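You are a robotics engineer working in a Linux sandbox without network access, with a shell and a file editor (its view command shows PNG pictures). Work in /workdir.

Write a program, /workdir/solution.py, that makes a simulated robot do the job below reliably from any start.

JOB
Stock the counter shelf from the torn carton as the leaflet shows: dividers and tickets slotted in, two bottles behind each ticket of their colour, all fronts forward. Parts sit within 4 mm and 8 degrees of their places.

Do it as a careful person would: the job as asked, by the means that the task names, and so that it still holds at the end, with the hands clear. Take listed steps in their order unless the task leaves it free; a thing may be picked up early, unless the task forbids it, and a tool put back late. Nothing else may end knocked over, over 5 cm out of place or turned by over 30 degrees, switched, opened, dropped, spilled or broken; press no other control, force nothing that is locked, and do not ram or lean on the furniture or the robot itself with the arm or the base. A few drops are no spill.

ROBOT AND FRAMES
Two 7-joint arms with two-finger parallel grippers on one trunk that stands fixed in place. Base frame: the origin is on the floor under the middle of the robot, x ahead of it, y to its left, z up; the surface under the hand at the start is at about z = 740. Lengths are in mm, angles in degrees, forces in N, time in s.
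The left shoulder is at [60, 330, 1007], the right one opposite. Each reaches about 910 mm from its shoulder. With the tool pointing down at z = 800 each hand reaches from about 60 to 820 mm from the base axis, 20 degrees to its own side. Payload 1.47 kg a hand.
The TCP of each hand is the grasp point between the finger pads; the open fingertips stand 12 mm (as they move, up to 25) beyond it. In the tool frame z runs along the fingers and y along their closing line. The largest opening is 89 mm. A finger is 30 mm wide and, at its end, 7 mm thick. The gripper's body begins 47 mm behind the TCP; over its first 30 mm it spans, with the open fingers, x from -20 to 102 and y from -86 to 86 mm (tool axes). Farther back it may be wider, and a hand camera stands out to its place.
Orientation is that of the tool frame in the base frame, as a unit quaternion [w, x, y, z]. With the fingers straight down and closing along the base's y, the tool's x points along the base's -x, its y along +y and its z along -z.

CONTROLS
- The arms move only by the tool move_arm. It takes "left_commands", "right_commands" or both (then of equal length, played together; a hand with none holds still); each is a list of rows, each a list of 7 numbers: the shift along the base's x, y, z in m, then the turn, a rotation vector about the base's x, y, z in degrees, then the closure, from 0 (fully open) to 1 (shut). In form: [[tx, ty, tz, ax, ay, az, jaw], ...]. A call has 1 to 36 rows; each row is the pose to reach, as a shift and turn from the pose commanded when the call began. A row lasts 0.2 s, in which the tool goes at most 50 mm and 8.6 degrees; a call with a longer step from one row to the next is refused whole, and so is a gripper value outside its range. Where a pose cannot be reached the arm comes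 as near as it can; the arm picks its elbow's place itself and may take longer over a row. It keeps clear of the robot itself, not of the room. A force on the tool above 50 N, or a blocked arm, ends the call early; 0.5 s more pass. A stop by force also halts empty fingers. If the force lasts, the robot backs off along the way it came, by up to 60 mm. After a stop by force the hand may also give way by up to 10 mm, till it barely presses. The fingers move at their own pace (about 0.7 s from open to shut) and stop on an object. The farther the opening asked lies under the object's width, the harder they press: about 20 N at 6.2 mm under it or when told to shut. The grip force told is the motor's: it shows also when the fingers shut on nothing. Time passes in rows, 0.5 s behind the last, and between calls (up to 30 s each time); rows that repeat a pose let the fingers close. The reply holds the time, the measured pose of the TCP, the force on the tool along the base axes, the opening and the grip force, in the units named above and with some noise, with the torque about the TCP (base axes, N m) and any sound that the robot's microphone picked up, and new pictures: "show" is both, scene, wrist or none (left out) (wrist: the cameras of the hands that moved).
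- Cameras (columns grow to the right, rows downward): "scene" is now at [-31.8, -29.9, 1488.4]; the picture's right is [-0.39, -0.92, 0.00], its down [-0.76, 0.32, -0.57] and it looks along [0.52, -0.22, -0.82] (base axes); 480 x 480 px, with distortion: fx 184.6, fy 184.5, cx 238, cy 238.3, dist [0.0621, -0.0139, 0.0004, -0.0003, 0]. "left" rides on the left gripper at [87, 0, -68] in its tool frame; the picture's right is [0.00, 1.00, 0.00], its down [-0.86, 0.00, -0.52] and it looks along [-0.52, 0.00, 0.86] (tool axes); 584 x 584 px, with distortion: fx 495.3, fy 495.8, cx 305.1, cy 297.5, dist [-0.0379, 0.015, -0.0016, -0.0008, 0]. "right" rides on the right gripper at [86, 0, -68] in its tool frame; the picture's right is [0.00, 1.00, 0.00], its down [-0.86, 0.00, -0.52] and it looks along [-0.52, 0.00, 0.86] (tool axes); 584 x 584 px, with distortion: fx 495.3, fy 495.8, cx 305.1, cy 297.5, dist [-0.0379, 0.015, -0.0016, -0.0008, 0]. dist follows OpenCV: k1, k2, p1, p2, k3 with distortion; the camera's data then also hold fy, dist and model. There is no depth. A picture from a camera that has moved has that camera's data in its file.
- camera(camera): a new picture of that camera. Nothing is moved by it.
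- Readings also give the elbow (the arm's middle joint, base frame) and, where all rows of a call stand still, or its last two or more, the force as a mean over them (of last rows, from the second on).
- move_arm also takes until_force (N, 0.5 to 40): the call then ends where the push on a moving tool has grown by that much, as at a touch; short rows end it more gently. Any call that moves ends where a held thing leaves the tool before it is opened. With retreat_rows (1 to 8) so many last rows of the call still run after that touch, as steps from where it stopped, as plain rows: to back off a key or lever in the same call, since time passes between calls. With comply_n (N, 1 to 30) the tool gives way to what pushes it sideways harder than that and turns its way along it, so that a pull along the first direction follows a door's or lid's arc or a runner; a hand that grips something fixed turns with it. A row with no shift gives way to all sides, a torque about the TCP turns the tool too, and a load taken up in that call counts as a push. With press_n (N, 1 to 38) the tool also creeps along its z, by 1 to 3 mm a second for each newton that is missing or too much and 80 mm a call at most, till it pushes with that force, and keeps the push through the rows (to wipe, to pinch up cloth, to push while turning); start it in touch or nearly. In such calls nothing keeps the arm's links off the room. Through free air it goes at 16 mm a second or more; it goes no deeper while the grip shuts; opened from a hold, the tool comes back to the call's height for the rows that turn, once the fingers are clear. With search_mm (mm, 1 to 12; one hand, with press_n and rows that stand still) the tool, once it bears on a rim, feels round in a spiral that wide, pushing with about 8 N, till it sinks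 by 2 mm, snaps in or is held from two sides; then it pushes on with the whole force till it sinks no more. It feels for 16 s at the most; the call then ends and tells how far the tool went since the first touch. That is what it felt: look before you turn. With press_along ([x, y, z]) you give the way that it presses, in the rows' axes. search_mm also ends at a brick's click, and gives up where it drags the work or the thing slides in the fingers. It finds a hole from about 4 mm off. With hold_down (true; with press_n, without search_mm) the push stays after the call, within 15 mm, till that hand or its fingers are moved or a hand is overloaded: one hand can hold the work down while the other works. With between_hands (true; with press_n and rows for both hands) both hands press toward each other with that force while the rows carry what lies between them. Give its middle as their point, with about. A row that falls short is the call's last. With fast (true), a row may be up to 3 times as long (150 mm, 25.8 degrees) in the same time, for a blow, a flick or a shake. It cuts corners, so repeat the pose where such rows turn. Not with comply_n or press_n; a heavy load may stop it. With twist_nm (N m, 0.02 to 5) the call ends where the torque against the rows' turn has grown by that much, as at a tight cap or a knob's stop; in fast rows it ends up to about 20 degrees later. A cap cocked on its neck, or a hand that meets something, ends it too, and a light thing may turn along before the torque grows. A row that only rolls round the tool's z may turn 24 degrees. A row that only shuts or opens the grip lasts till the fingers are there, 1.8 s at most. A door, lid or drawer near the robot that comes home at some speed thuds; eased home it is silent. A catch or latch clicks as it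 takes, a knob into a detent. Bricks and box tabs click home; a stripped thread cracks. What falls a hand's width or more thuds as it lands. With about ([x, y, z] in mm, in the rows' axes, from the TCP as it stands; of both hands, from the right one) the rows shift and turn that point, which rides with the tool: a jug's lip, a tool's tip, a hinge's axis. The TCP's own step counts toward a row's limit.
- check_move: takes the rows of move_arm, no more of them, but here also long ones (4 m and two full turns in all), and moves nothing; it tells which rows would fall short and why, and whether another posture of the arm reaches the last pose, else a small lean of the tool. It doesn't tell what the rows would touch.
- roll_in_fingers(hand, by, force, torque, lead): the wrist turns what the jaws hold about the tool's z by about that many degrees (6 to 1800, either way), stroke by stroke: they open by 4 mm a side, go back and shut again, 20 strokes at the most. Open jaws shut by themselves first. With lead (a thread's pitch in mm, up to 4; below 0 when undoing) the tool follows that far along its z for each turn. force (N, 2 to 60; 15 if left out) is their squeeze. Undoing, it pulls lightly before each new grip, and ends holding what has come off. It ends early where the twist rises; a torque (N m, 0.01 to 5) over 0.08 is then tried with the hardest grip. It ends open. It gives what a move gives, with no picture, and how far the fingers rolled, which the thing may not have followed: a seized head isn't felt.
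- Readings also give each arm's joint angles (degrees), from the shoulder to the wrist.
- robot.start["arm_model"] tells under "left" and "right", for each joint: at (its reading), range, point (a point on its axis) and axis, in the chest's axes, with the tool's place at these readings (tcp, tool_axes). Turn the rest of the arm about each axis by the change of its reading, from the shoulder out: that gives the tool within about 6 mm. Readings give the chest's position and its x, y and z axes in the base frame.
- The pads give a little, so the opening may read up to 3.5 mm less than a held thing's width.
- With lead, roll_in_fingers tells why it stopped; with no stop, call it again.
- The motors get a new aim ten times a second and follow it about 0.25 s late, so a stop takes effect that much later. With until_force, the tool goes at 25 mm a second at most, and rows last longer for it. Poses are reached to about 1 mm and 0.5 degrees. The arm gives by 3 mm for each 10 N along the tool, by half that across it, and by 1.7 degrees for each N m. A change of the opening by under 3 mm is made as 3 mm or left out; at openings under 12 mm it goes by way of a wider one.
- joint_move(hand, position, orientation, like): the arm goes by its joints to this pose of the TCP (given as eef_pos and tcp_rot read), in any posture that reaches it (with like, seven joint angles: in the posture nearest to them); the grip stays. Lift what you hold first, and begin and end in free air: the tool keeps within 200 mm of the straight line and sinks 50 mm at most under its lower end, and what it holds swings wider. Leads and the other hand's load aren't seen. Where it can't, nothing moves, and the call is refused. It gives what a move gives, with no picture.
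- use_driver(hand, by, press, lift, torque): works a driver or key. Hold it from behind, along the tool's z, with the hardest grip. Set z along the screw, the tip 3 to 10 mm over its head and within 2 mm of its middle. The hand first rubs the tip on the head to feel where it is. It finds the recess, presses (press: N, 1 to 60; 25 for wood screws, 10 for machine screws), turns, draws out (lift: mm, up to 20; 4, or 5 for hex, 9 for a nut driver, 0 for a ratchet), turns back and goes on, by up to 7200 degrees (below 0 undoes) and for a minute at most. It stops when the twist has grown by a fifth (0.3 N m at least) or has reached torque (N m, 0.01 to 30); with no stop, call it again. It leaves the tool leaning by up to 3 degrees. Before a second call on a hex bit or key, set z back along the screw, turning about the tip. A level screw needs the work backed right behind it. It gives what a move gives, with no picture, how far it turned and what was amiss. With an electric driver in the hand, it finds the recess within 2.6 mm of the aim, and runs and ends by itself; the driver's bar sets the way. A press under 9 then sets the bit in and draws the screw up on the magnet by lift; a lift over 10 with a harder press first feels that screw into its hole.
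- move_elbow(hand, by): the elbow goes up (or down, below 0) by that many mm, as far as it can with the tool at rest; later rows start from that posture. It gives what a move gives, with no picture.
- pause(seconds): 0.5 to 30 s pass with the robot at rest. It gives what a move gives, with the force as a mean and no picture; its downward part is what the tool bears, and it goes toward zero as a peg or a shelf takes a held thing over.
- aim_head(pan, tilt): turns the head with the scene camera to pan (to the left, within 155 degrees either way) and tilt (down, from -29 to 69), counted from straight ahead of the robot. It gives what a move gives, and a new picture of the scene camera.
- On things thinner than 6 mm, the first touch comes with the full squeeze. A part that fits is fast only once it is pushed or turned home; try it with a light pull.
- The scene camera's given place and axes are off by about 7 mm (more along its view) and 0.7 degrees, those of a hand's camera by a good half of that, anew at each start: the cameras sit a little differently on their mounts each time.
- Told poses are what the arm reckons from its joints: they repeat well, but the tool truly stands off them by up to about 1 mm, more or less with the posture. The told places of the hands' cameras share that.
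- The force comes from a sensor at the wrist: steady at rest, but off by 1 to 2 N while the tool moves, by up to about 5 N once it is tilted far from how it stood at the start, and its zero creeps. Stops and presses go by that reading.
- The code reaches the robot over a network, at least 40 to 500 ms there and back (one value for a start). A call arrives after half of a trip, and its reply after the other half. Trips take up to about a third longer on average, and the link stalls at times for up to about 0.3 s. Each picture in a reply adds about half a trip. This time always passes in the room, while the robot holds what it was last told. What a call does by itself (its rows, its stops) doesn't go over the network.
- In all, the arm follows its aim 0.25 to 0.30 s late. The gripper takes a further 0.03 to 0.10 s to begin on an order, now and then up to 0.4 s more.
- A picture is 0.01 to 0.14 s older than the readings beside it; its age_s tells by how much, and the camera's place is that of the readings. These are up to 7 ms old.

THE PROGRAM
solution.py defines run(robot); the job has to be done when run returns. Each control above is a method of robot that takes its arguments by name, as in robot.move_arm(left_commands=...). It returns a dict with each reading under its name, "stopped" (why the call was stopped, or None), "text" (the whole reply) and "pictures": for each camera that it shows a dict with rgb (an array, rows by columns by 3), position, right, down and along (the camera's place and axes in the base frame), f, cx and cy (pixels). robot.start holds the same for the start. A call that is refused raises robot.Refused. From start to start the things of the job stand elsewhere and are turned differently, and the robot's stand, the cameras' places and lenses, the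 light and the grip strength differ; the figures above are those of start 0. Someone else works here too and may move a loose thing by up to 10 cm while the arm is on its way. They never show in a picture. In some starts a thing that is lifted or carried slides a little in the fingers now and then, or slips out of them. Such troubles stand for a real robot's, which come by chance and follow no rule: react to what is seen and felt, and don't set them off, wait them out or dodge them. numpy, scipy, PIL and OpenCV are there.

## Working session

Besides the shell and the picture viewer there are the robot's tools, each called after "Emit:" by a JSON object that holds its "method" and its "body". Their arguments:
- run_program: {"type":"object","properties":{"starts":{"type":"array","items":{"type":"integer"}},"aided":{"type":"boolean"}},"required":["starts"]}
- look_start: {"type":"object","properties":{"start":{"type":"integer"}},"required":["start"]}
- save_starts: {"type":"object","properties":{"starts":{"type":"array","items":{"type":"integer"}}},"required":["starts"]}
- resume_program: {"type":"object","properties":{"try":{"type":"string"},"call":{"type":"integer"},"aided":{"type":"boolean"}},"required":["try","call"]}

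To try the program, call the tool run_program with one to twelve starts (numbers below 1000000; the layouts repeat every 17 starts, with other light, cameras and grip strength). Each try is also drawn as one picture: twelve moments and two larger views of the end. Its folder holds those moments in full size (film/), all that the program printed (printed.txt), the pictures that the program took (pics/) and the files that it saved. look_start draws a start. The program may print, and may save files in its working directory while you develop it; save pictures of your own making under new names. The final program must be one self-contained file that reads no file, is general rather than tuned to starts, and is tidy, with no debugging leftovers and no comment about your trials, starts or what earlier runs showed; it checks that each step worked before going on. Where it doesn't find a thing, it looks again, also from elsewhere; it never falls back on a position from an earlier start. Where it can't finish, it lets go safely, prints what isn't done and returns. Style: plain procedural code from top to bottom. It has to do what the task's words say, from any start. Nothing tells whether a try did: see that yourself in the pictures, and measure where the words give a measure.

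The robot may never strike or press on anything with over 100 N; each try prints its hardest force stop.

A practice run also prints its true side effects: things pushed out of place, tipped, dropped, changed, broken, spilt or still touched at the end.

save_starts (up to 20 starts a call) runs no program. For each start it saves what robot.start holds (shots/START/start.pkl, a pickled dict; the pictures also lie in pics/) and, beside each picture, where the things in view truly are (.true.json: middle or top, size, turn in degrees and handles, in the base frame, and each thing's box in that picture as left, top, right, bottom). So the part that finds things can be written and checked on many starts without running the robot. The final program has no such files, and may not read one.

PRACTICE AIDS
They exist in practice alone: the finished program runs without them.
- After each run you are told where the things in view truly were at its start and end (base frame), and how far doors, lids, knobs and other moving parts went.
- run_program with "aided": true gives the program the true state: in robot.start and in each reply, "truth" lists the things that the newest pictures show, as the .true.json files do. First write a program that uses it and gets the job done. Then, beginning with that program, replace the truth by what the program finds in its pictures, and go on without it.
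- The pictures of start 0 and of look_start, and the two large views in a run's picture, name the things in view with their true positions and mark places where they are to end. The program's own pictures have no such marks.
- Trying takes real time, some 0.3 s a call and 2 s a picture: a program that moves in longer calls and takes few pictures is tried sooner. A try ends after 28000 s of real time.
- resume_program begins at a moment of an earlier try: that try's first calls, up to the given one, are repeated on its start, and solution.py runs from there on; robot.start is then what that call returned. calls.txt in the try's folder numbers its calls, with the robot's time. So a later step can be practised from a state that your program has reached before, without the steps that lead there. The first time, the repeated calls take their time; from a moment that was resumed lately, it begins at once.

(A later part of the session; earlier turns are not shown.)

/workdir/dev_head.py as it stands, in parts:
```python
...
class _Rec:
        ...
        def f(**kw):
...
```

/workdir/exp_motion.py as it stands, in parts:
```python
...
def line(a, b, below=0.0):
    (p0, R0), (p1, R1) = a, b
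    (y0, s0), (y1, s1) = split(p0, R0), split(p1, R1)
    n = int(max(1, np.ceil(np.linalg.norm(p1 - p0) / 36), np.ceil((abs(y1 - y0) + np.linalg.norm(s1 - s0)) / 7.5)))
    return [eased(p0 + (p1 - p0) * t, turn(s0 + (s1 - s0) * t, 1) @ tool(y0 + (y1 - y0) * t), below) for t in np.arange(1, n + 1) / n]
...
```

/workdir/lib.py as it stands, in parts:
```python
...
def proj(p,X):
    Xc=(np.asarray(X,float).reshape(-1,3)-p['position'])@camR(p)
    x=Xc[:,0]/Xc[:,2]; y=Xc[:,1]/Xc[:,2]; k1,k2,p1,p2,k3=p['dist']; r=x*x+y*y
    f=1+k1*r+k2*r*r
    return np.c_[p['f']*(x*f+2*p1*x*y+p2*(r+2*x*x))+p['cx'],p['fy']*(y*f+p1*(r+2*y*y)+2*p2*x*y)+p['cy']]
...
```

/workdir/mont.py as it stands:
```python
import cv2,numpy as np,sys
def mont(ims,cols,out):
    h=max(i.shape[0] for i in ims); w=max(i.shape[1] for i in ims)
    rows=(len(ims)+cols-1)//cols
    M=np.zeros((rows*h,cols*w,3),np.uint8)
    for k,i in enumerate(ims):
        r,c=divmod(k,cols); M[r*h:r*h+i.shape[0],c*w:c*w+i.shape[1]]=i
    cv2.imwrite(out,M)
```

Emit:
{"method": "run_program", "body": {"starts": [2,6,7,9,12,16], "aided": true}}

```text
start 2: the program ran to its end; ended at 72 s after 24 calls; force stops 0; side effects: none; picture: runs/009_start2/film.png
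truly, at the start (base frame, mm): shelf divider middle [635.0, 100.0, 777.0], turned -90.0 degrees; shelf divider middle [635.0, 58.0, 777.0], turned -90.0 degrees; shelf divider middle [635.0, 16.0, 777.0], turned -90.0 degrees; shelf ticket middle [610.0, -72.0, 769.0], turned -90.0 degrees; travel shampoo middle [791.0, -373.0, 807.0], turned 86.0 degrees; travel shampoo middle [581.0, -646.0, 812.0], turned 8.0 degrees; shelf ticket middle [710.0, -72.0, 769.0], turned -90.0 degrees; travel shampoo middle [715.0, -584.0, 812.0], turned 56.0 degrees; travel shampoo middle [459.0, -543.0, 807.0], turned -95.0 degrees; shelf ticket middle [560.0, -72.0, 769.0], turned -90.0 degrees; travel shampoo middle [441.0, -684.0, 807.0], turned -109.0 degrees; travel shampoo middle [575.0, -801.0, 807.0], turned -151.0 degrees; shelf ticket middle [660.0, -72.0, 769.0], turned -90.0 degrees; travel shampoo middle [581.0, -539.0, 812.0], turned 36.0 degrees; travel shampoo middle [807.0, -600.0, 807.0], turned -94.0 degrees
truly, at the end (base frame, mm): shelf divider middle [635.0, 100.0, 777.0], turned -90.0 degrees; shelf divider middle [635.0, 58.0, 777.0], turned -90.0 degrees; shelf divider middle [635.0, 16.0, 777.0], turned -90.0 degrees; shelf ticket middle [610.0, -72.0, 769.0], turned -90.0 degrees; travel shampoo middle [791.0, -373.0, 807.0], turned 86.0 degrees; travel shampoo middle [581.0, -646.0, 812.0], turned 8.0 degrees; shelf ticket middle [710.0, -72.0, 769.0], turned -90.0 degrees; shelf ticket middle [560.0, -72.0, 769.0], turned -90.0 degrees; travel shampoo middle [441.0, -684.0, 807.0], turned -109.0 degrees; travel shampoo middle [575.0, -801.0, 807.0], turned -151.0 degrees; shelf ticket middle [660.0, -72.0, 769.0], turned -90.0 degrees; shelf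 leaflet middle [947.0, -309.0, 873.0], turned -90.0 degrees

start 6: the program ran to its end; ended at 62 s after 21 calls; force stops 0; side effects: none; picture: runs/009_start6/film.png
truly, at the start (base frame, mm): shelf divider middle [585.0, 150.0, 777.0], turned -90.0 degrees; shelf divider middle [585.0, 108.0, 777.0], turned -90.0 degrees; shelf divider middle [585.0, 66.0, 777.0], turned -90.0 degrees; shelf ticket middle [560.0, -22.0, 769.0], turned -90.0 degrees; travel shampoo middle [412.0, -519.0, 807.0], turned 144.0 degrees; travel shampoo middle [643.0, -684.0, 812.0], turned 20.0 degrees; shelf ticket middle [660.0, -22.0, 769.0], turned -90.0 degrees; travel shampoo middle [536.0, -632.0, 812.0], turned 175.0 degrees; travel shampoo middle [684.0, -205.0, 807.0], turned 1.0 degrees; shelf ticket middle [510.0, -22.0, 769.0], turned -90.0 degrees; travel shampoo middle [487.0, -417.0, 807.0], turned 133.0 degrees; travel shampoo middle [696.0, -493.0, 812.0], turned -38.0 degrees; shelf ticket middle [610.0, -22.0, 769.0], turned -90.0 degrees; travel shampoo middle [415.0, -395.0, 807.0], turned -86.0 degrees; travel shampoo middle [700.0, -365.0, 807.0], turned -77.0 degrees
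truly, at the end (base frame, mm): shelf divider middle [585.0, 150.0, 777.0], turned -90.0 degrees; shelf divider middle [585.0, 108.0, 777.0], turned -90.0 degrees; shelf divider middle [585.0, 66.0, 777.0], turned -90.0 degrees; shelf ticket middle [560.0, -22.0, 769.0], turned -90.0 degrees; travel shampoo middle [412.0, -519.0, 807.0], turned 144.0 degrees; travel shampoo middle [643.0, -684.0, 812.0], turned 20.0 degrees; shelf ticket middle [660.0, -22.0, 769.0], turned -90.0 degrees; travel shampoo middle [536.0, -632.0, 812.0], turned 175.0 degrees; travel shampoo middle [684.0, -205.0, 807.0], turned 1.0 degrees; shelf ticket middle [510.0, -22.0, 769.0], turned -90.0 degrees; travel shampoo middle [487.0, -417.0, 807.0], turned 133.0 degrees; shelf ticket middle [610.0, -22.0, 769.0], turned -90.0 degrees; travel shampoo middle [700.0, -365.0, 807.0], turned -77.0 degrees

start 7: the program ran to its end; ended at 63 s after 22 calls; force stops 0; side effects: none; picture: runs/009_start7/film.png
truly, at the start (base frame, mm): shelf divider middle [635.0, 250.0, 777.0], turned -90.0 degrees; shelf divider middle [635.0, 208.0, 777.0], turned -90.0 degrees; shelf divider middle [635.0, 166.0, 777.0], turned -90.0 degrees; shelf ticket middle [610.0, 78.0, 769.0], turned -90.0 degrees; travel shampoo middle [847.0, -424.0, 807.0], turned -81.0 degrees; travel shampoo middle [620.0, -545.0, 812.0], turned -117.0 degrees; shelf ticket middle [710.0, 78.0, 769.0], turned -90.0 degrees; travel shampoo middle [730.0, -420.0, 812.0], turned 50.0 degrees; travel shampoo middle [802.0, -24.0, 807.0], turned -90.0 degrees; shelf ticket middle [560.0, 78.0, 769.0], turned -90.0 degrees; travel shampoo middle [426.0, -205.0, 807.0], turned 99.0 degrees; travel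 shampoo middle [508.0, -219.0, 807.0], turned -116.0 degrees; shelf ticket middle [660.0, 78.0, 769.0], turned -90.0 degrees; travel shampoo middle [714.0, -551.0, 812.0], turned 175.0 degrees; travel shampoo middle [728.0, -137.0, 807.0], turned 155.0 degrees
truly, at the end (base frame, mm): shelf divider middle [635.0, 250.0, 777.0], turned -90.0 degrees; shelf divider middle [635.0, 208.0, 777.0], turned -90.0 degrees; shelf divider middle [635.0, 166.0, 777.0], turned -90.0 degrees; shelf ticket middle [610.0, 78.0, 769.0], turned -90.0 degrees; travel shampoo middle [847.0, -424.0, 807.0], turned -81.0 degrees; shelf ticket middle [710.0, 78.0, 769.0], turned -90.0 degrees; travel shampoo middle [730.0, -420.0, 812.0], turned 50.0 degrees; travel shampoo middle [802.0, -24.0, 807.0], turned -90.0 degrees; shelf ticket middle [560.0, 78.0, 769.0], turned -90.0 degrees; travel shampoo middle [426.0, -205.0, 807.0], turned 99.0 degrees; travel shampoo middle [508.0, -219.0, 807.0], turned -116.0 degrees; shelf ticket middle [660.0, 78.0, 769.0], turned -90.0 degrees; travel shampoo middle [728.0, -137.0, 807.0], turned 155.0 degrees; shelf leaflet middle [948.0, -130.0, 873.0], turned -93.0 degrees

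start 9: the program ran to its end; ended at 59 s after 21 calls; force stops 0; side effects: none; picture: runs/009_start9/film.png
truly, at the start (base frame, mm): shelf divider middle [635.0, 150.0, 777.0], turned -90.0 degrees; shelf divider middle [635.0, 108.0, 777.0], turned -90.0 degrees; shelf divider middle [635.0, 66.0, 777.0], turned -90.0 degrees; shelf ticket middle [610.0, -22.0, 769.0], turned -90.0 degrees; travel shampoo middle [566.0, -779.0, 807.0], turned -114.0 degrees; travel shampoo middle [667.0, -675.0, 812.0], turned -61.0 degrees; shelf ticket middle [710.0, -22.0, 769.0], turned -90.0 degrees; travel shampoo middle [746.0, -273.0, 807.0], turned 30.0 degrees; travel shampoo middle [520.0, -405.0, 807.0], turned 144.0 degrees; shelf ticket middle [560.0, -22.0, 769.0], turned -90.0 degrees; travel shampoo middle [789.0, -512.0, 807.0], turned 109.0 degrees; travel shampoo middle [889.0, -594.0, 807.0], turned -160.0 degrees; shelf ticket middle [660.0, -22.0, 769.0], turned -90.0 degrees; travel shampoo middle [711.0, -506.0, 812.0], turned -92.0 degrees; travel shampoo middle [418.0, -526.0, 807.0], turned -112.0 degrees
truly, at the end (base frame, mm): shelf divider middle [635.0, 150.0, 777.0], turned -90.0 degrees; shelf divider middle [635.0, 108.0, 777.0], turned -90.0 degrees; shelf divider middle [635.0, 66.0, 777.0], turned -90.0 degrees; shelf ticket middle [610.0, -22.0, 769.0], turned -90.0 degrees; travel shampoo middle [566.0, -779.0, 807.0], turned -114.0 degrees; travel shampoo middle [667.0, -675.0, 812.0], turned -61.0 degrees; shelf ticket middle [710.0, -22.0, 769.0], turned -90.0 degrees; travel shampoo middle [746.0, -273.0, 807.0], turned 30.0 degrees; shelf ticket middle [560.0, -22.0, 769.0], turned -90.0 degrees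; shelf ticket middle [660.0, -22.0, 769.0], turned -90.0 degrees; travel shampoo middle [418.0, -526.0, 807.0], turned -112.0 degrees; shelf leaflet middle [908.0, -150.0, 873.0], turned -90.0 degrees

start 12: the program ran to its end; ended at 62 s after 22 calls; force stops 0; side effects: none; picture: runs/009_start12/film.png
truly, at the start (base frame, mm): shelf divider middle [585.0, 150.0, 777.0], turned -90.0 degrees; shelf divider middle [585.0, 108.0, 777.0], turned -90.0 degrees; shelf divider middle [585.0, 66.0, 777.0], turned -90.0 degrees; shelf ticket middle [560.0, -22.0, 769.0], turned -90.0 degrees; travel shampoo middle [750.0, -560.0, 807.0], turned 171.0 degrees; travel shampoo middle [382.0, -310.0, 807.0], turned 89.0 degrees; shelf ticket middle [660.0, -22.0, 769.0], turned -90.0 degrees; travel shampoo middle [716.0, -372.0, 807.0], turned -21.0 degrees; travel shampoo middle [527.0, -489.0, 812.0], turned -21.0 degrees; shelf ticket middle [510.0, -22.0, 769.0], turned -90.0 degrees; travel shampoo middle [508.0, -783.0, 807.0], turned -131.0 degrees; travel shampoo middle [776.0, -484.0, 807.0], turned -135.0 degrees; shelf ticket middle [610.0, -22.0, 769.0], turned -90.0 degrees; travel shampoo middle [661.0, -655.0, 812.0], turned -161.0 degrees; travel shampoo middle [695.0, -204.0, 807.0], turned 69.0 degrees
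truly, at the end (base frame, mm): shelf divider middle [585.0, 150.0, 777.0], turned -90.0 degrees; shelf divider middle [585.0, 108.0, 777.0], turned -90.0 degrees; shelf divider middle [585.0, 66.0, 777.0], turned -90.0 degrees; shelf ticket middle [560.0, -22.0, 769.0], turned -90.0 degrees; travel shampoo middle [382.0, -310.0, 807.0], turned 89.0 degrees; shelf ticket middle [660.0, -22.0, 769.0], turned -90.0 degrees; travel shampoo middle [716.0, -372.0, 807.0], turned -21.0 degrees; shelf ticket middle [510.0, -22.0, 769.0], turned -90.0 degrees; travel shampoo middle [508.0, -783.0, 807.0], turned -131.0 degrees; travel shampoo middle [776.0, -484.0, 807.0], turned -135.0 degrees; shelf ticket middle [610.0, -22.0, 769.0], turned -90.0 degrees; travel shampoo middle [661.0, -655.0, 812.0], turned -161.0 degrees; travel shampoo middle [695.0, -204.0, 807.0], turned 69.0 degrees; shelf leaflet middle [889.0, -189.0, 873.0], turned -92.0 degrees

start 16: the program ran to its end; ended at 58 s after 21 calls; force stops 0; side effects: none; picture: runs/009_start16/film.png
truly, at the start (base frame, mm): shelf divider middle [585.0, 100.0, 777.0], turned -90.0 degrees; shelf divider middle [585.0, 58.0, 777.0], turned -90.0 degrees; shelf divider middle [585.0, 16.0, 777.0], turned -90.0 degrees; shelf ticket middle [560.0, -72.0, 769.0], turned -90.0 degrees; travel shampoo middle [704.0, -366.0, 807.0], turned -131.0 degrees; travel shampoo middle [807.0, -537.0, 807.0], turned 40.0 degrees; shelf ticket middle [660.0, -72.0, 769.0], turned -90.0 degrees; travel shampoo middle [508.0, -828.0, 807.0], turned 178.0 degrees; travel shampoo middle [699.0, -444.0, 807.0], turned 12.0 degrees; shelf ticket middle [510.0, -72.0, 769.0], turned -90.0 degrees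; travel shampoo middle [584.0, -599.0, 812.0], turned -102.0 degrees; travel shampoo middle [685.0, -664.0, 812.0], turned -100.0 degrees; shelf ticket middle [610.0, -72.0, 769.0], turned -90.0 degrees; travel shampoo middle [432.0, -330.0, 807.0], turned -67.0 degrees; travel shampoo middle [418.0, -817.0, 807.0], turned -92.0 degrees
truly, at the end (base frame, mm): shelf divider middle [585.0, 100.0, 777.0], turned -90.0 degrees; shelf divider middle [585.0, 58.0, 777.0], turned -90.0 degrees; shelf divider middle [585.0, 16.0, 777.0], turned -90.0 degrees; shelf ticket middle [560.0, -72.0, 769.0], turned -90.0 degrees; travel shampoo middle [704.0, -366.0, 807.0], turned -131.0 degrees; shelf ticket middle [660.0, -72.0, 769.0], turned -90.0 degrees; travel shampoo middle [508.0, -828.0, 807.0], turned 178.0 degrees; shelf ticket middle [510.0, -72.0, 769.0], turned -90.0 degrees; travel shampoo middle [584.0, -599.0, 812.0], turned -102.0 degrees; travel shampoo middle [685.0, -664.0, 812.0], turned -100.0 degrees; shelf ticket middle [610.0, -72.0, 769.0], turned -90.0 degrees; travel shampoo middle [432.0, -330.0, 807.0], turned -67.0 degrees; travel shampoo middle [418.0, -817.0, 807.0], turned -92.0 degrees; shelf leaflet middle [865.0, -252.0, 873.0], turned -90.0 degrees
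```

```bash
cd /workdir && grep -v '^$' runs/009_start2/printed.txt | cut -c1-260 | sed -E 's/ w[0-9.]+ F\[[^]]*\]//' ; grep -c joint runs/009*/printed.txt; grep -h "reach\|REFUS\|CRASH" runs/009*/printed.txt | cut -c1-300
cat > dev.py <<'E'
import numpy as np, cv2, pickle, glob
from mont import mont
def load(run,s="*"):
    L=pickle.load(open(glob.glob(f"runs/{run:03d}_start{s}/log.pkl")[0],"rb")); return L
def decode(rep):
    r=dict(rep); r['pictures']={k:{**p,'rgb':cv2.imdecode(p['rgb'],1)} for k,p in rep.get('pictures',{}).items()}; return r
def pics(L): return [decode(r) for n,k,r in L if 'right' in r.get('pictures',{})]
def up(rgb,s=1.0,g=1.3):
    im=np.clip(rgb[::-1,::-1,::-1].astype(np.float32)*g,0,255).astype(np.uint8)
    return cv2.resize(im,None,fx=s,fy=s,interpolation=cv2.INTER_CUBIC if s>1 else cv2.INTER_AREA)
E
python3 -c "
from dev import *
P=pics(load(9,9)); mont([up(r['pictures']['right']['rgb'],.55) for r in P[1:]],6,'v/a.png')"
```

```text
  #1 t3.8 move_ [412.3, -210.2, 1072.7] j[79, -33, -45, 119, -23, 86, -139]  ["left joints allow a turn about the tool's z of: [40.0, -360.0]"]
  #2 t5.2 move_ [412.2, -210.1, 1119.5] j[80, -31, -44, 111, -21, 93, -140]  
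  #3 t7.8 move_ [371.1, 24.5, 1178.2] j[92, 0, -42, 83, -2, 94, -146] PIC 
  #4 t10.4 move_ [495.0, -148.3, 1178.3] j[76, 0, -52, 83, -2, 94, -146] PIC 
  #5 t12.8 joint [494.9, -148.2, 1178.3] j[76, 0, -52, 83, -2, 94, -146]  
  #6 t15.2 move_ [531.1, -357.6, 1178.2] j[60, -1, -62, 83, -3, 94, -146] PIC 
  #7 t17.8 joint [531.1, -357.6, 1178.2] j[45, 0, -47, 83, -3, 94, -146]  
  #8 t20.2 move_ [479.1, -546.7, 1178.5] j[32, -1, -57, 83, -3, 94, -146] PIC 
  #9 t22.6 joint [479.1, -546.5, 1178.4] j[32, -1, -57, 83, -3, 94, -146]  
  #10 t25.5 move_ [650.3, -474.8, 1127.5] j[11, 37, -52, 50, 31, 100, -99] PIC 
  #11 t27.8 joint [650.0, -475.1, 1128.0] j[-15, 29, 1, 51, 1, 95, -86]  
  #12 t30.4 move_ [571.9, -521.2, 1127.0] j[-16, 16, -6, 71, 2, 93, -47] PIC 
  #13 t33.4 move_ [542.9, -609.3, 1127.2] j[-19, 19, -16, 67, 5, 94, -3] PIC 
  #14 t36.8 move_ [615.8, -281.1, 1126.9] j[4, 18, 1, 67, 0, 94, 0] PIC 
  #15 t40.1 move_ [546.2, 15.9, 1131.2] j[29, 30, 13, 50, -7, 99, 10] PIC 
  #16 t44.4 move_ [659.0, -215.7, 1129.1] j[14, 28, -6, 53, 2, 93, 75] PIC 
  #17 t47.6 move_ [666.2, -527.2, 1127.8] j[-8, 30, -16, 53, 8, 88, 73] PIC 
  #18 t50.2 move_ [645.7, -385.3, 1003.6] j[2, 23, -10, 81, 4, 77, 62] PIC 
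  #19 t53.9 move_ [684.6, -283.8, 1003.5] j[2, 32, 4, 67, -2, 81, -4] PIC 
  #20 t57.5 move_ [595.1, -208.6, 1003.6] j[-2, 15, 18, 93, -5, 73, -74] PIC 
  #21 t60.9 move_ [530.3, -268.5, 1003.6] j[-11, 0, 18, 111, 0, 69, -152] PIC 
  #22 t63.9 move_ [545.9, 15.7, 993.4] j[14, 27, 29, 80, -13, 76, -126] PIC 
  #23 t67.6 move_ [614.4, 75.6, 998.6] j[29, 43, 14, 53, -10, 79, -50] PIC 
  #24 t71.6 move_ [687.0, -3.6, 1005.8] j[27, 44, 1, 50, -1, 76, 18] PIC 
CPU 1
runs/009_start12/printed.txt:3
runs/009_start16/printed.txt:2
runs/009_start2/printed.txt:5
runs/009_start6/printed.txt:2
runs/009_start7/printed.txt:3
runs/009_start9/printed.txt:2
```

View /workdir/v/a.png

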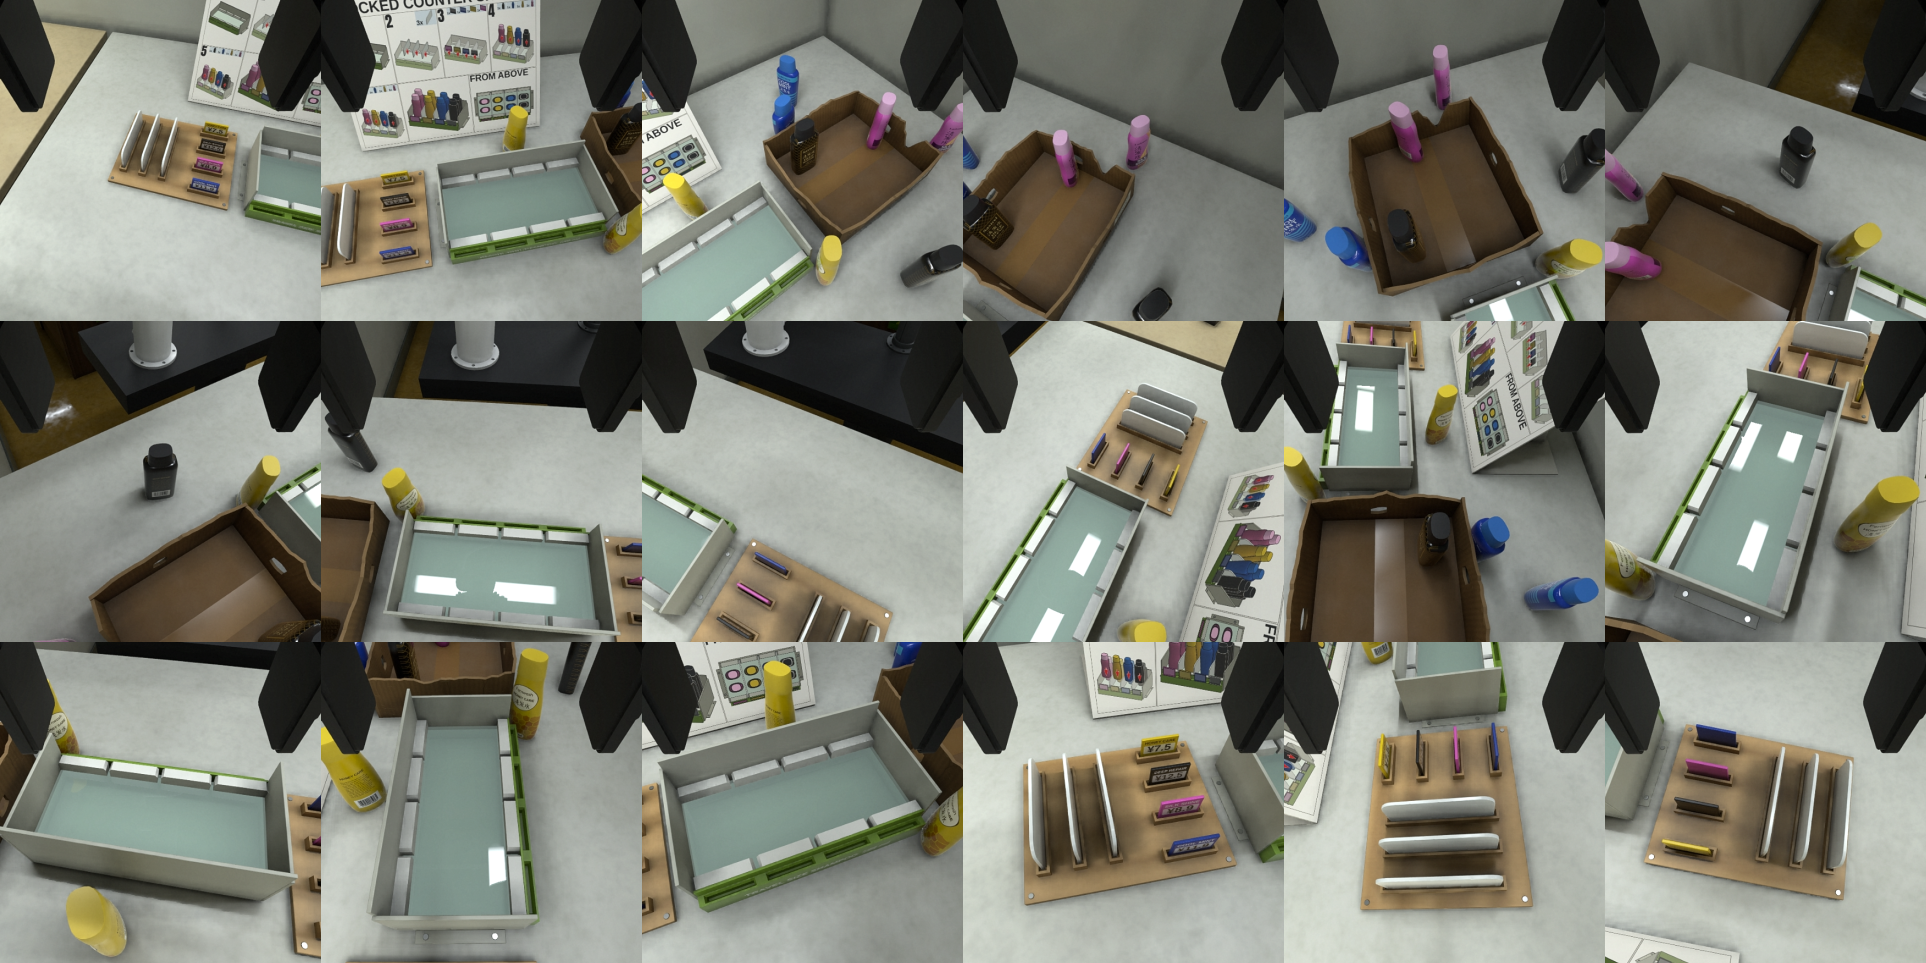

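```bash
cd /workdir && cat > col.py <<'E'
from dev import *
from lib import proj, loadlog
from scipy.spatial.transform import Rotation as Rot
S={}
def wb(rgb):
    s=rgb[::6,::6].reshape(-1,3).astype(float)+1; m=s.mean(1)
    g=s[(s.max(1)-s.min(1)<.22*m)&(m>45)&(m<245)]
    c=np.median(g/g.mean(1)[:,None],0); return c*np.percentile(g.mean(1),60)
def add(k,im,p,X):
    X=np.array(X,float).reshape(-1,3); uv=proj(p,X); ok=(uv.min(1)>5)&(uv.max(1)<578)&~((uv[:,1]>350)&((uv[:,0]<160)|(uv[:,0]>440)))&((X-p['position'])@p['along']>50)
    u=uv[ok].astype(int); S.setdefault(k,[]).extend(im[u[:,1],u[:,0]])
for s in (2,6,7,9,12,16):
    P=pics(load(9,s)); T={tuple(t['centre']):t for r in P for t in r['truth']}
    d=max([t['centre'] for t in T.values() if 'divider' in t['name']],key=lambda c:c[1]); rack=np.array([d[0],d[1]-100,740.]); sh=rack+[-20,-300,0]
    W=[]; per={}
    for r in P[1:]:
        p=r['pictures']['right']; w=wb(p['rgb']); W.append(w); im=cv2.GaussianBlur(p['rgb'].astype(np.float32),(0,0),1.2)/w
        for c,t in T.items():
            if 'shamp' in t['name']:
                add((s,c,'top'),im,p,np.array(c)+[0,0,67]); add((s,c,'cap'),im,p,np.array(c)+[0,0,42]);add((s,c,'body'),im,p,np.array(c)+[[0,0,10],[0,0,0]])
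        add('green',im,p,sh+[[-69,y,46] for y in (-100,0,100)]+[[-82,y,27] for y in (-100,0,100)])
        add('glass',im,p,sh+[[0,y,30] for y in (-70,0,70)])
        add('wood',im,p,rack+[[-90,-20,8],[0,-20,8],[90,-20,8],[0,-118,8]])
        add('carton',im,p,sh+[[36+x,-324+y,5] for x in(-60,0,60) for y in (-70,70)])
        add('table',im,p,sh+[[-250,y,0] for y in (-400,-200,0,200)])
        add('leaflet',im,p,sh+[[290,y,100] for y in (-100,0,100)])
    W=np.array(W); print(s,'cast',np.round(np.median(W/W.mean(1)[:,None],0),3),np.round((W/W.mean(1)[:,None]).std(0),3),'level',W.mean(1).round().astype(int)[:11])
C={}
for k,v in list(S.items()):
    if isinstance(k,tuple):
        m=np.median(S[(k[0],k[1],'cap')],0); col='black' if m.max()<.35 else 'blue' if m[2]>m[0]*1.5 else 'yellow' if m[2]<.5*m[0] else 'pink'
        C.setdefault(col+k[2],[]).extend(v)
    else: C[k]=v
for k in sorted(C):
    v=np.array(C[k],np.float32); h=cv2.cvtColor(v[None],cv2.COLOR_RGB2HSV)[0]; q=(3,15,50,85,97)
    print(f'{k:11s}',len(v),'H',np.percentile(h[:,0],q).round().astype(int),'S',np.percentile(h[:,1],q).round(2),'V',np.percentile(h[:,2],q).round(2))
E
python3 col.py
```

```text
2 cast [1.    1.014 0.986] [0.002 0.001 0.003] level [137 112  96  90 101 116 120 130 129 116 129]
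6 cast [1.055 1.018 0.926] [0.004 0.001 0.005] level [119 116  87  86  91  92  99  96 114 118 107]
7 cast [0.992 1.018 0.99 ] [0.005 0.002 0.007] level [127 116  94  88 102 103 115 123 130 134 111]
9 cast [0.994 1.024 0.981] [0.002 0.001 0.003] level [153 132 123  91 103 105 119 131 140 153 116]
12 cast [0.979 1.009 1.013] [0.003 0.002 0.004] level [129 140 115  90 111 121 131 115 139 130 115]
16 cast [1.031 1.026 0.942] [0.004 0.002 0.005] level [162 164 114 114 123 125 132 134 142 140 131]
blackbody   107 H [ 25  34  55 245 322] S [0.01 0.03 0.09 0.69 0.77] V [0.1  0.15 0.22 0.33 0.69]
blackcap    47 H [  8  53 232 272 324] S [0.01 0.04 0.06 0.09 0.16] V [0.15 0.17 0.24 0.34 0.5 ]
blacktop    41 H [214 221 232 249 267] S [0.03 0.05 0.07 0.09 0.13] V [0.22 0.25 0.31 0.38 0.53]
bluebody    110 H [206 215 221 229 231] S [0.39 0.52 0.68 0.76 0.85] V [0.44 0.55 0.78 1.02 1.22]
bluecap     49 H [215 216 217 218 221] S [0.46 0.63 0.69 0.71 0.73] V [0.55 0.73 0.98 1.25 1.43]
bluetop     41 H [216 217 217 219 222] S [0.42 0.62 0.69 0.7  0.71] V [0.93 1.05 1.21 1.36 1.4 ]
carton      243 H [ 22  27  30  34 244] S [0.09 0.38 0.44 0.61 0.82] V [0.14 0.34 0.57 0.73 1.04]
glass       187 H [160 163 166 170 192] S [0.09 0.11 0.12 0.12 0.13] V [0.79 0.85 0.94 1.04 1.47]
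green       95 H [ 12  35 223 289 329] S [0.   0.   0.01 0.02 0.29] V [0.57 0.94 1.05 1.13 1.2 ]
leaflet     35 H [  6  19 321 348 354] S [0.01 0.01 0.02 0.08 0.61] V [0.67 1.01 1.18 1.31 1.4 ]
pinkbody    120 H [ 21 227 310 315 334] S [0.05 0.2  0.43 0.6  0.65] V [0.11 0.44 0.89 1.12 1.4 ]
pinkcap     55 H [232 292 303 310 326] S [0.05 0.09 0.21 0.22 0.23] V [0.27 0.76 1.18 1.48 1.63]
pinktop     50 H [234 267 302 305 307] S [0.06 0.08 0.2  0.21 0.21] V [0.31 0.66 1.36 1.57 1.75]
table       74 H [  6  35 179 277 354] S [0.   0.   0.01 0.02 0.07] V [0.87 0.95 1.03 1.12 1.16]
wood        206 H [ 30  31  32  34 236] S [0.06 0.32 0.37 0.42 0.46] V [0.46 0.77 0.9  1.01 1.15]
yellowbody  143 H [39 47 49 50 50] S [0.13 0.5  0.76 0.95 0.99] V [0.55 0.62 0.86 1.09 1.37]
yellowcap   61 H [48 49 50 50 51] S [0.54 0.62 0.73 0.77 0.8 ] V [0.62 0.78 1.14 1.4  1.52]
yellowtop   54 H [48 49 50 50 51] S [0.38 0.6  0.72 0.74 0.75] V [1.03 1.15 1.28 1.5  1.58]
```

```bash
cd /workdir && cat > t1.py <<'E'
from dev import *
from lib import proj
P=pics(load(9,9)); ims=[]
print([t for r in P for t in r['truth'] if 'leaf' in t['name']][0],[t for r in P for t in r['truth'] if 'carton' in t['name']][0])
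for i in (2,10,11):
    p=P[i]['pictures']['right']; im=up(p['rgb'],1.2,1.1)
    for dx,col in ((80,(0,0,255)),(120,(255,0,0))):
      Q=np.array([[811.5,60,740],[811.5+dx,60,1005],[811.5+dx,-360,1005],[811.5,-360,740],[811.5,60,740]])
      for a,b in zip(Q,Q[1:]):
        for u in (583-proj(p,np.linspace(a,b,40)))*1.2: 
            if abs(u).max()<800: cv2.circle(im,tuple(u.astype(int).tolist()),1,col,-1)
    ims.append(im)
mont(ims,3,'v/a.png')
E
python3 t1.py
```

```text
{'name': 'shelf leaflet', 'centre': [908.0, -150.0, 873.0], 'size': [420.0, 193.0, 265.0], 'yaw': -90.0, 'tilt': 0, 'foot_top_z': [740.0, 1005.0]} {'name': 'torn carton', 'centre': [651.0, -574.0, 782.0], 'size': [285.0, 250.0, 85.0], 'yaw': -90.0, 'tilt': 0, 'foot_top_z': [740.0, 825.0]}
```

View /workdir/v/a.png

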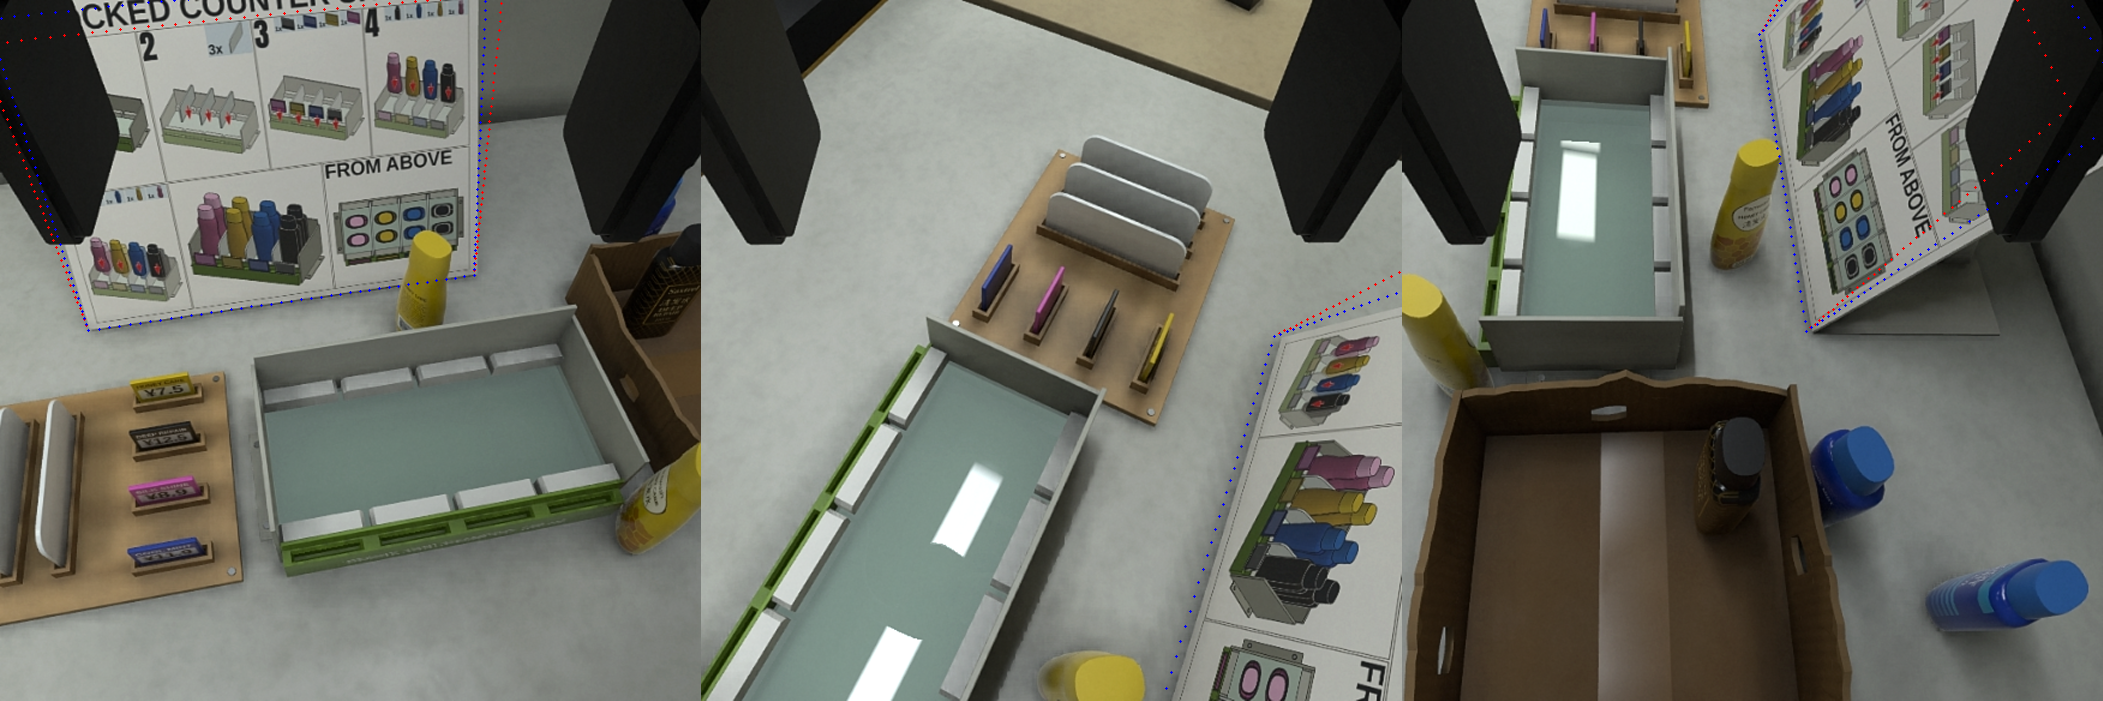

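```bash
cd /workdir && cat > t1.py <<'E'
from dev import *
from lib import proj
ims=[]
for s in (2,6,7,9,12,16):
    P=pics(load(9,s)); t=[t for r in P for t in r['truth'] if 'leaf' in t['name']][0]; a=np.radians(t['yaw']+90); f=np.array([np.cos(a),np.sin(a),0]); l=np.array([-f[1],f[0],0])
    o=np.r_[t['centre'][:2],740]-f*96.5
    u,h=np.meshgrid(np.arange(230,-230,-.7),np.arange(280,-10,-.63)); X=o+u[...,None]*l+h[...,None]*(f*.51+[0,0,1])
    p=P[2]['pictures']['right']; uv=proj(p,X.reshape(-1,3)).reshape(*u.shape,2).astype(np.float32); im=cv2.remap(p['rgb'][...,::-1].copy(),uv[...,0],uv[...,1],cv2.INTER_LINEAR)
    for v in range(-200,201,50): cv2.putText(im,str(v),(int((230-v)/.7)-10,455),0,.4,(0,0,255)); cv2.line(im,(int((230-v)/.7),435),(int((230-v)/.7),445),(0,0,255))
    for v in range(0,280,50): cv2.putText(im,'-'+str(v),(0,int((280-v)/.63)+4),0,.4,(0,0,255))
    ims.append(im); print(s,o.round(),t['yaw'])
mont(ims,3,'v/a.png')
E
python3 t1.py
```

```text
2 [ 850. -309.  740.] -90.0
6 [ 801. -303.  740.] -86.0
7 [ 852. -125.  740.] -93.0
9 [ 812. -150.  740.] -90.0
12 [ 793. -186.  740.] -92.0
16 [ 768. -252.  740.] -90.0
```

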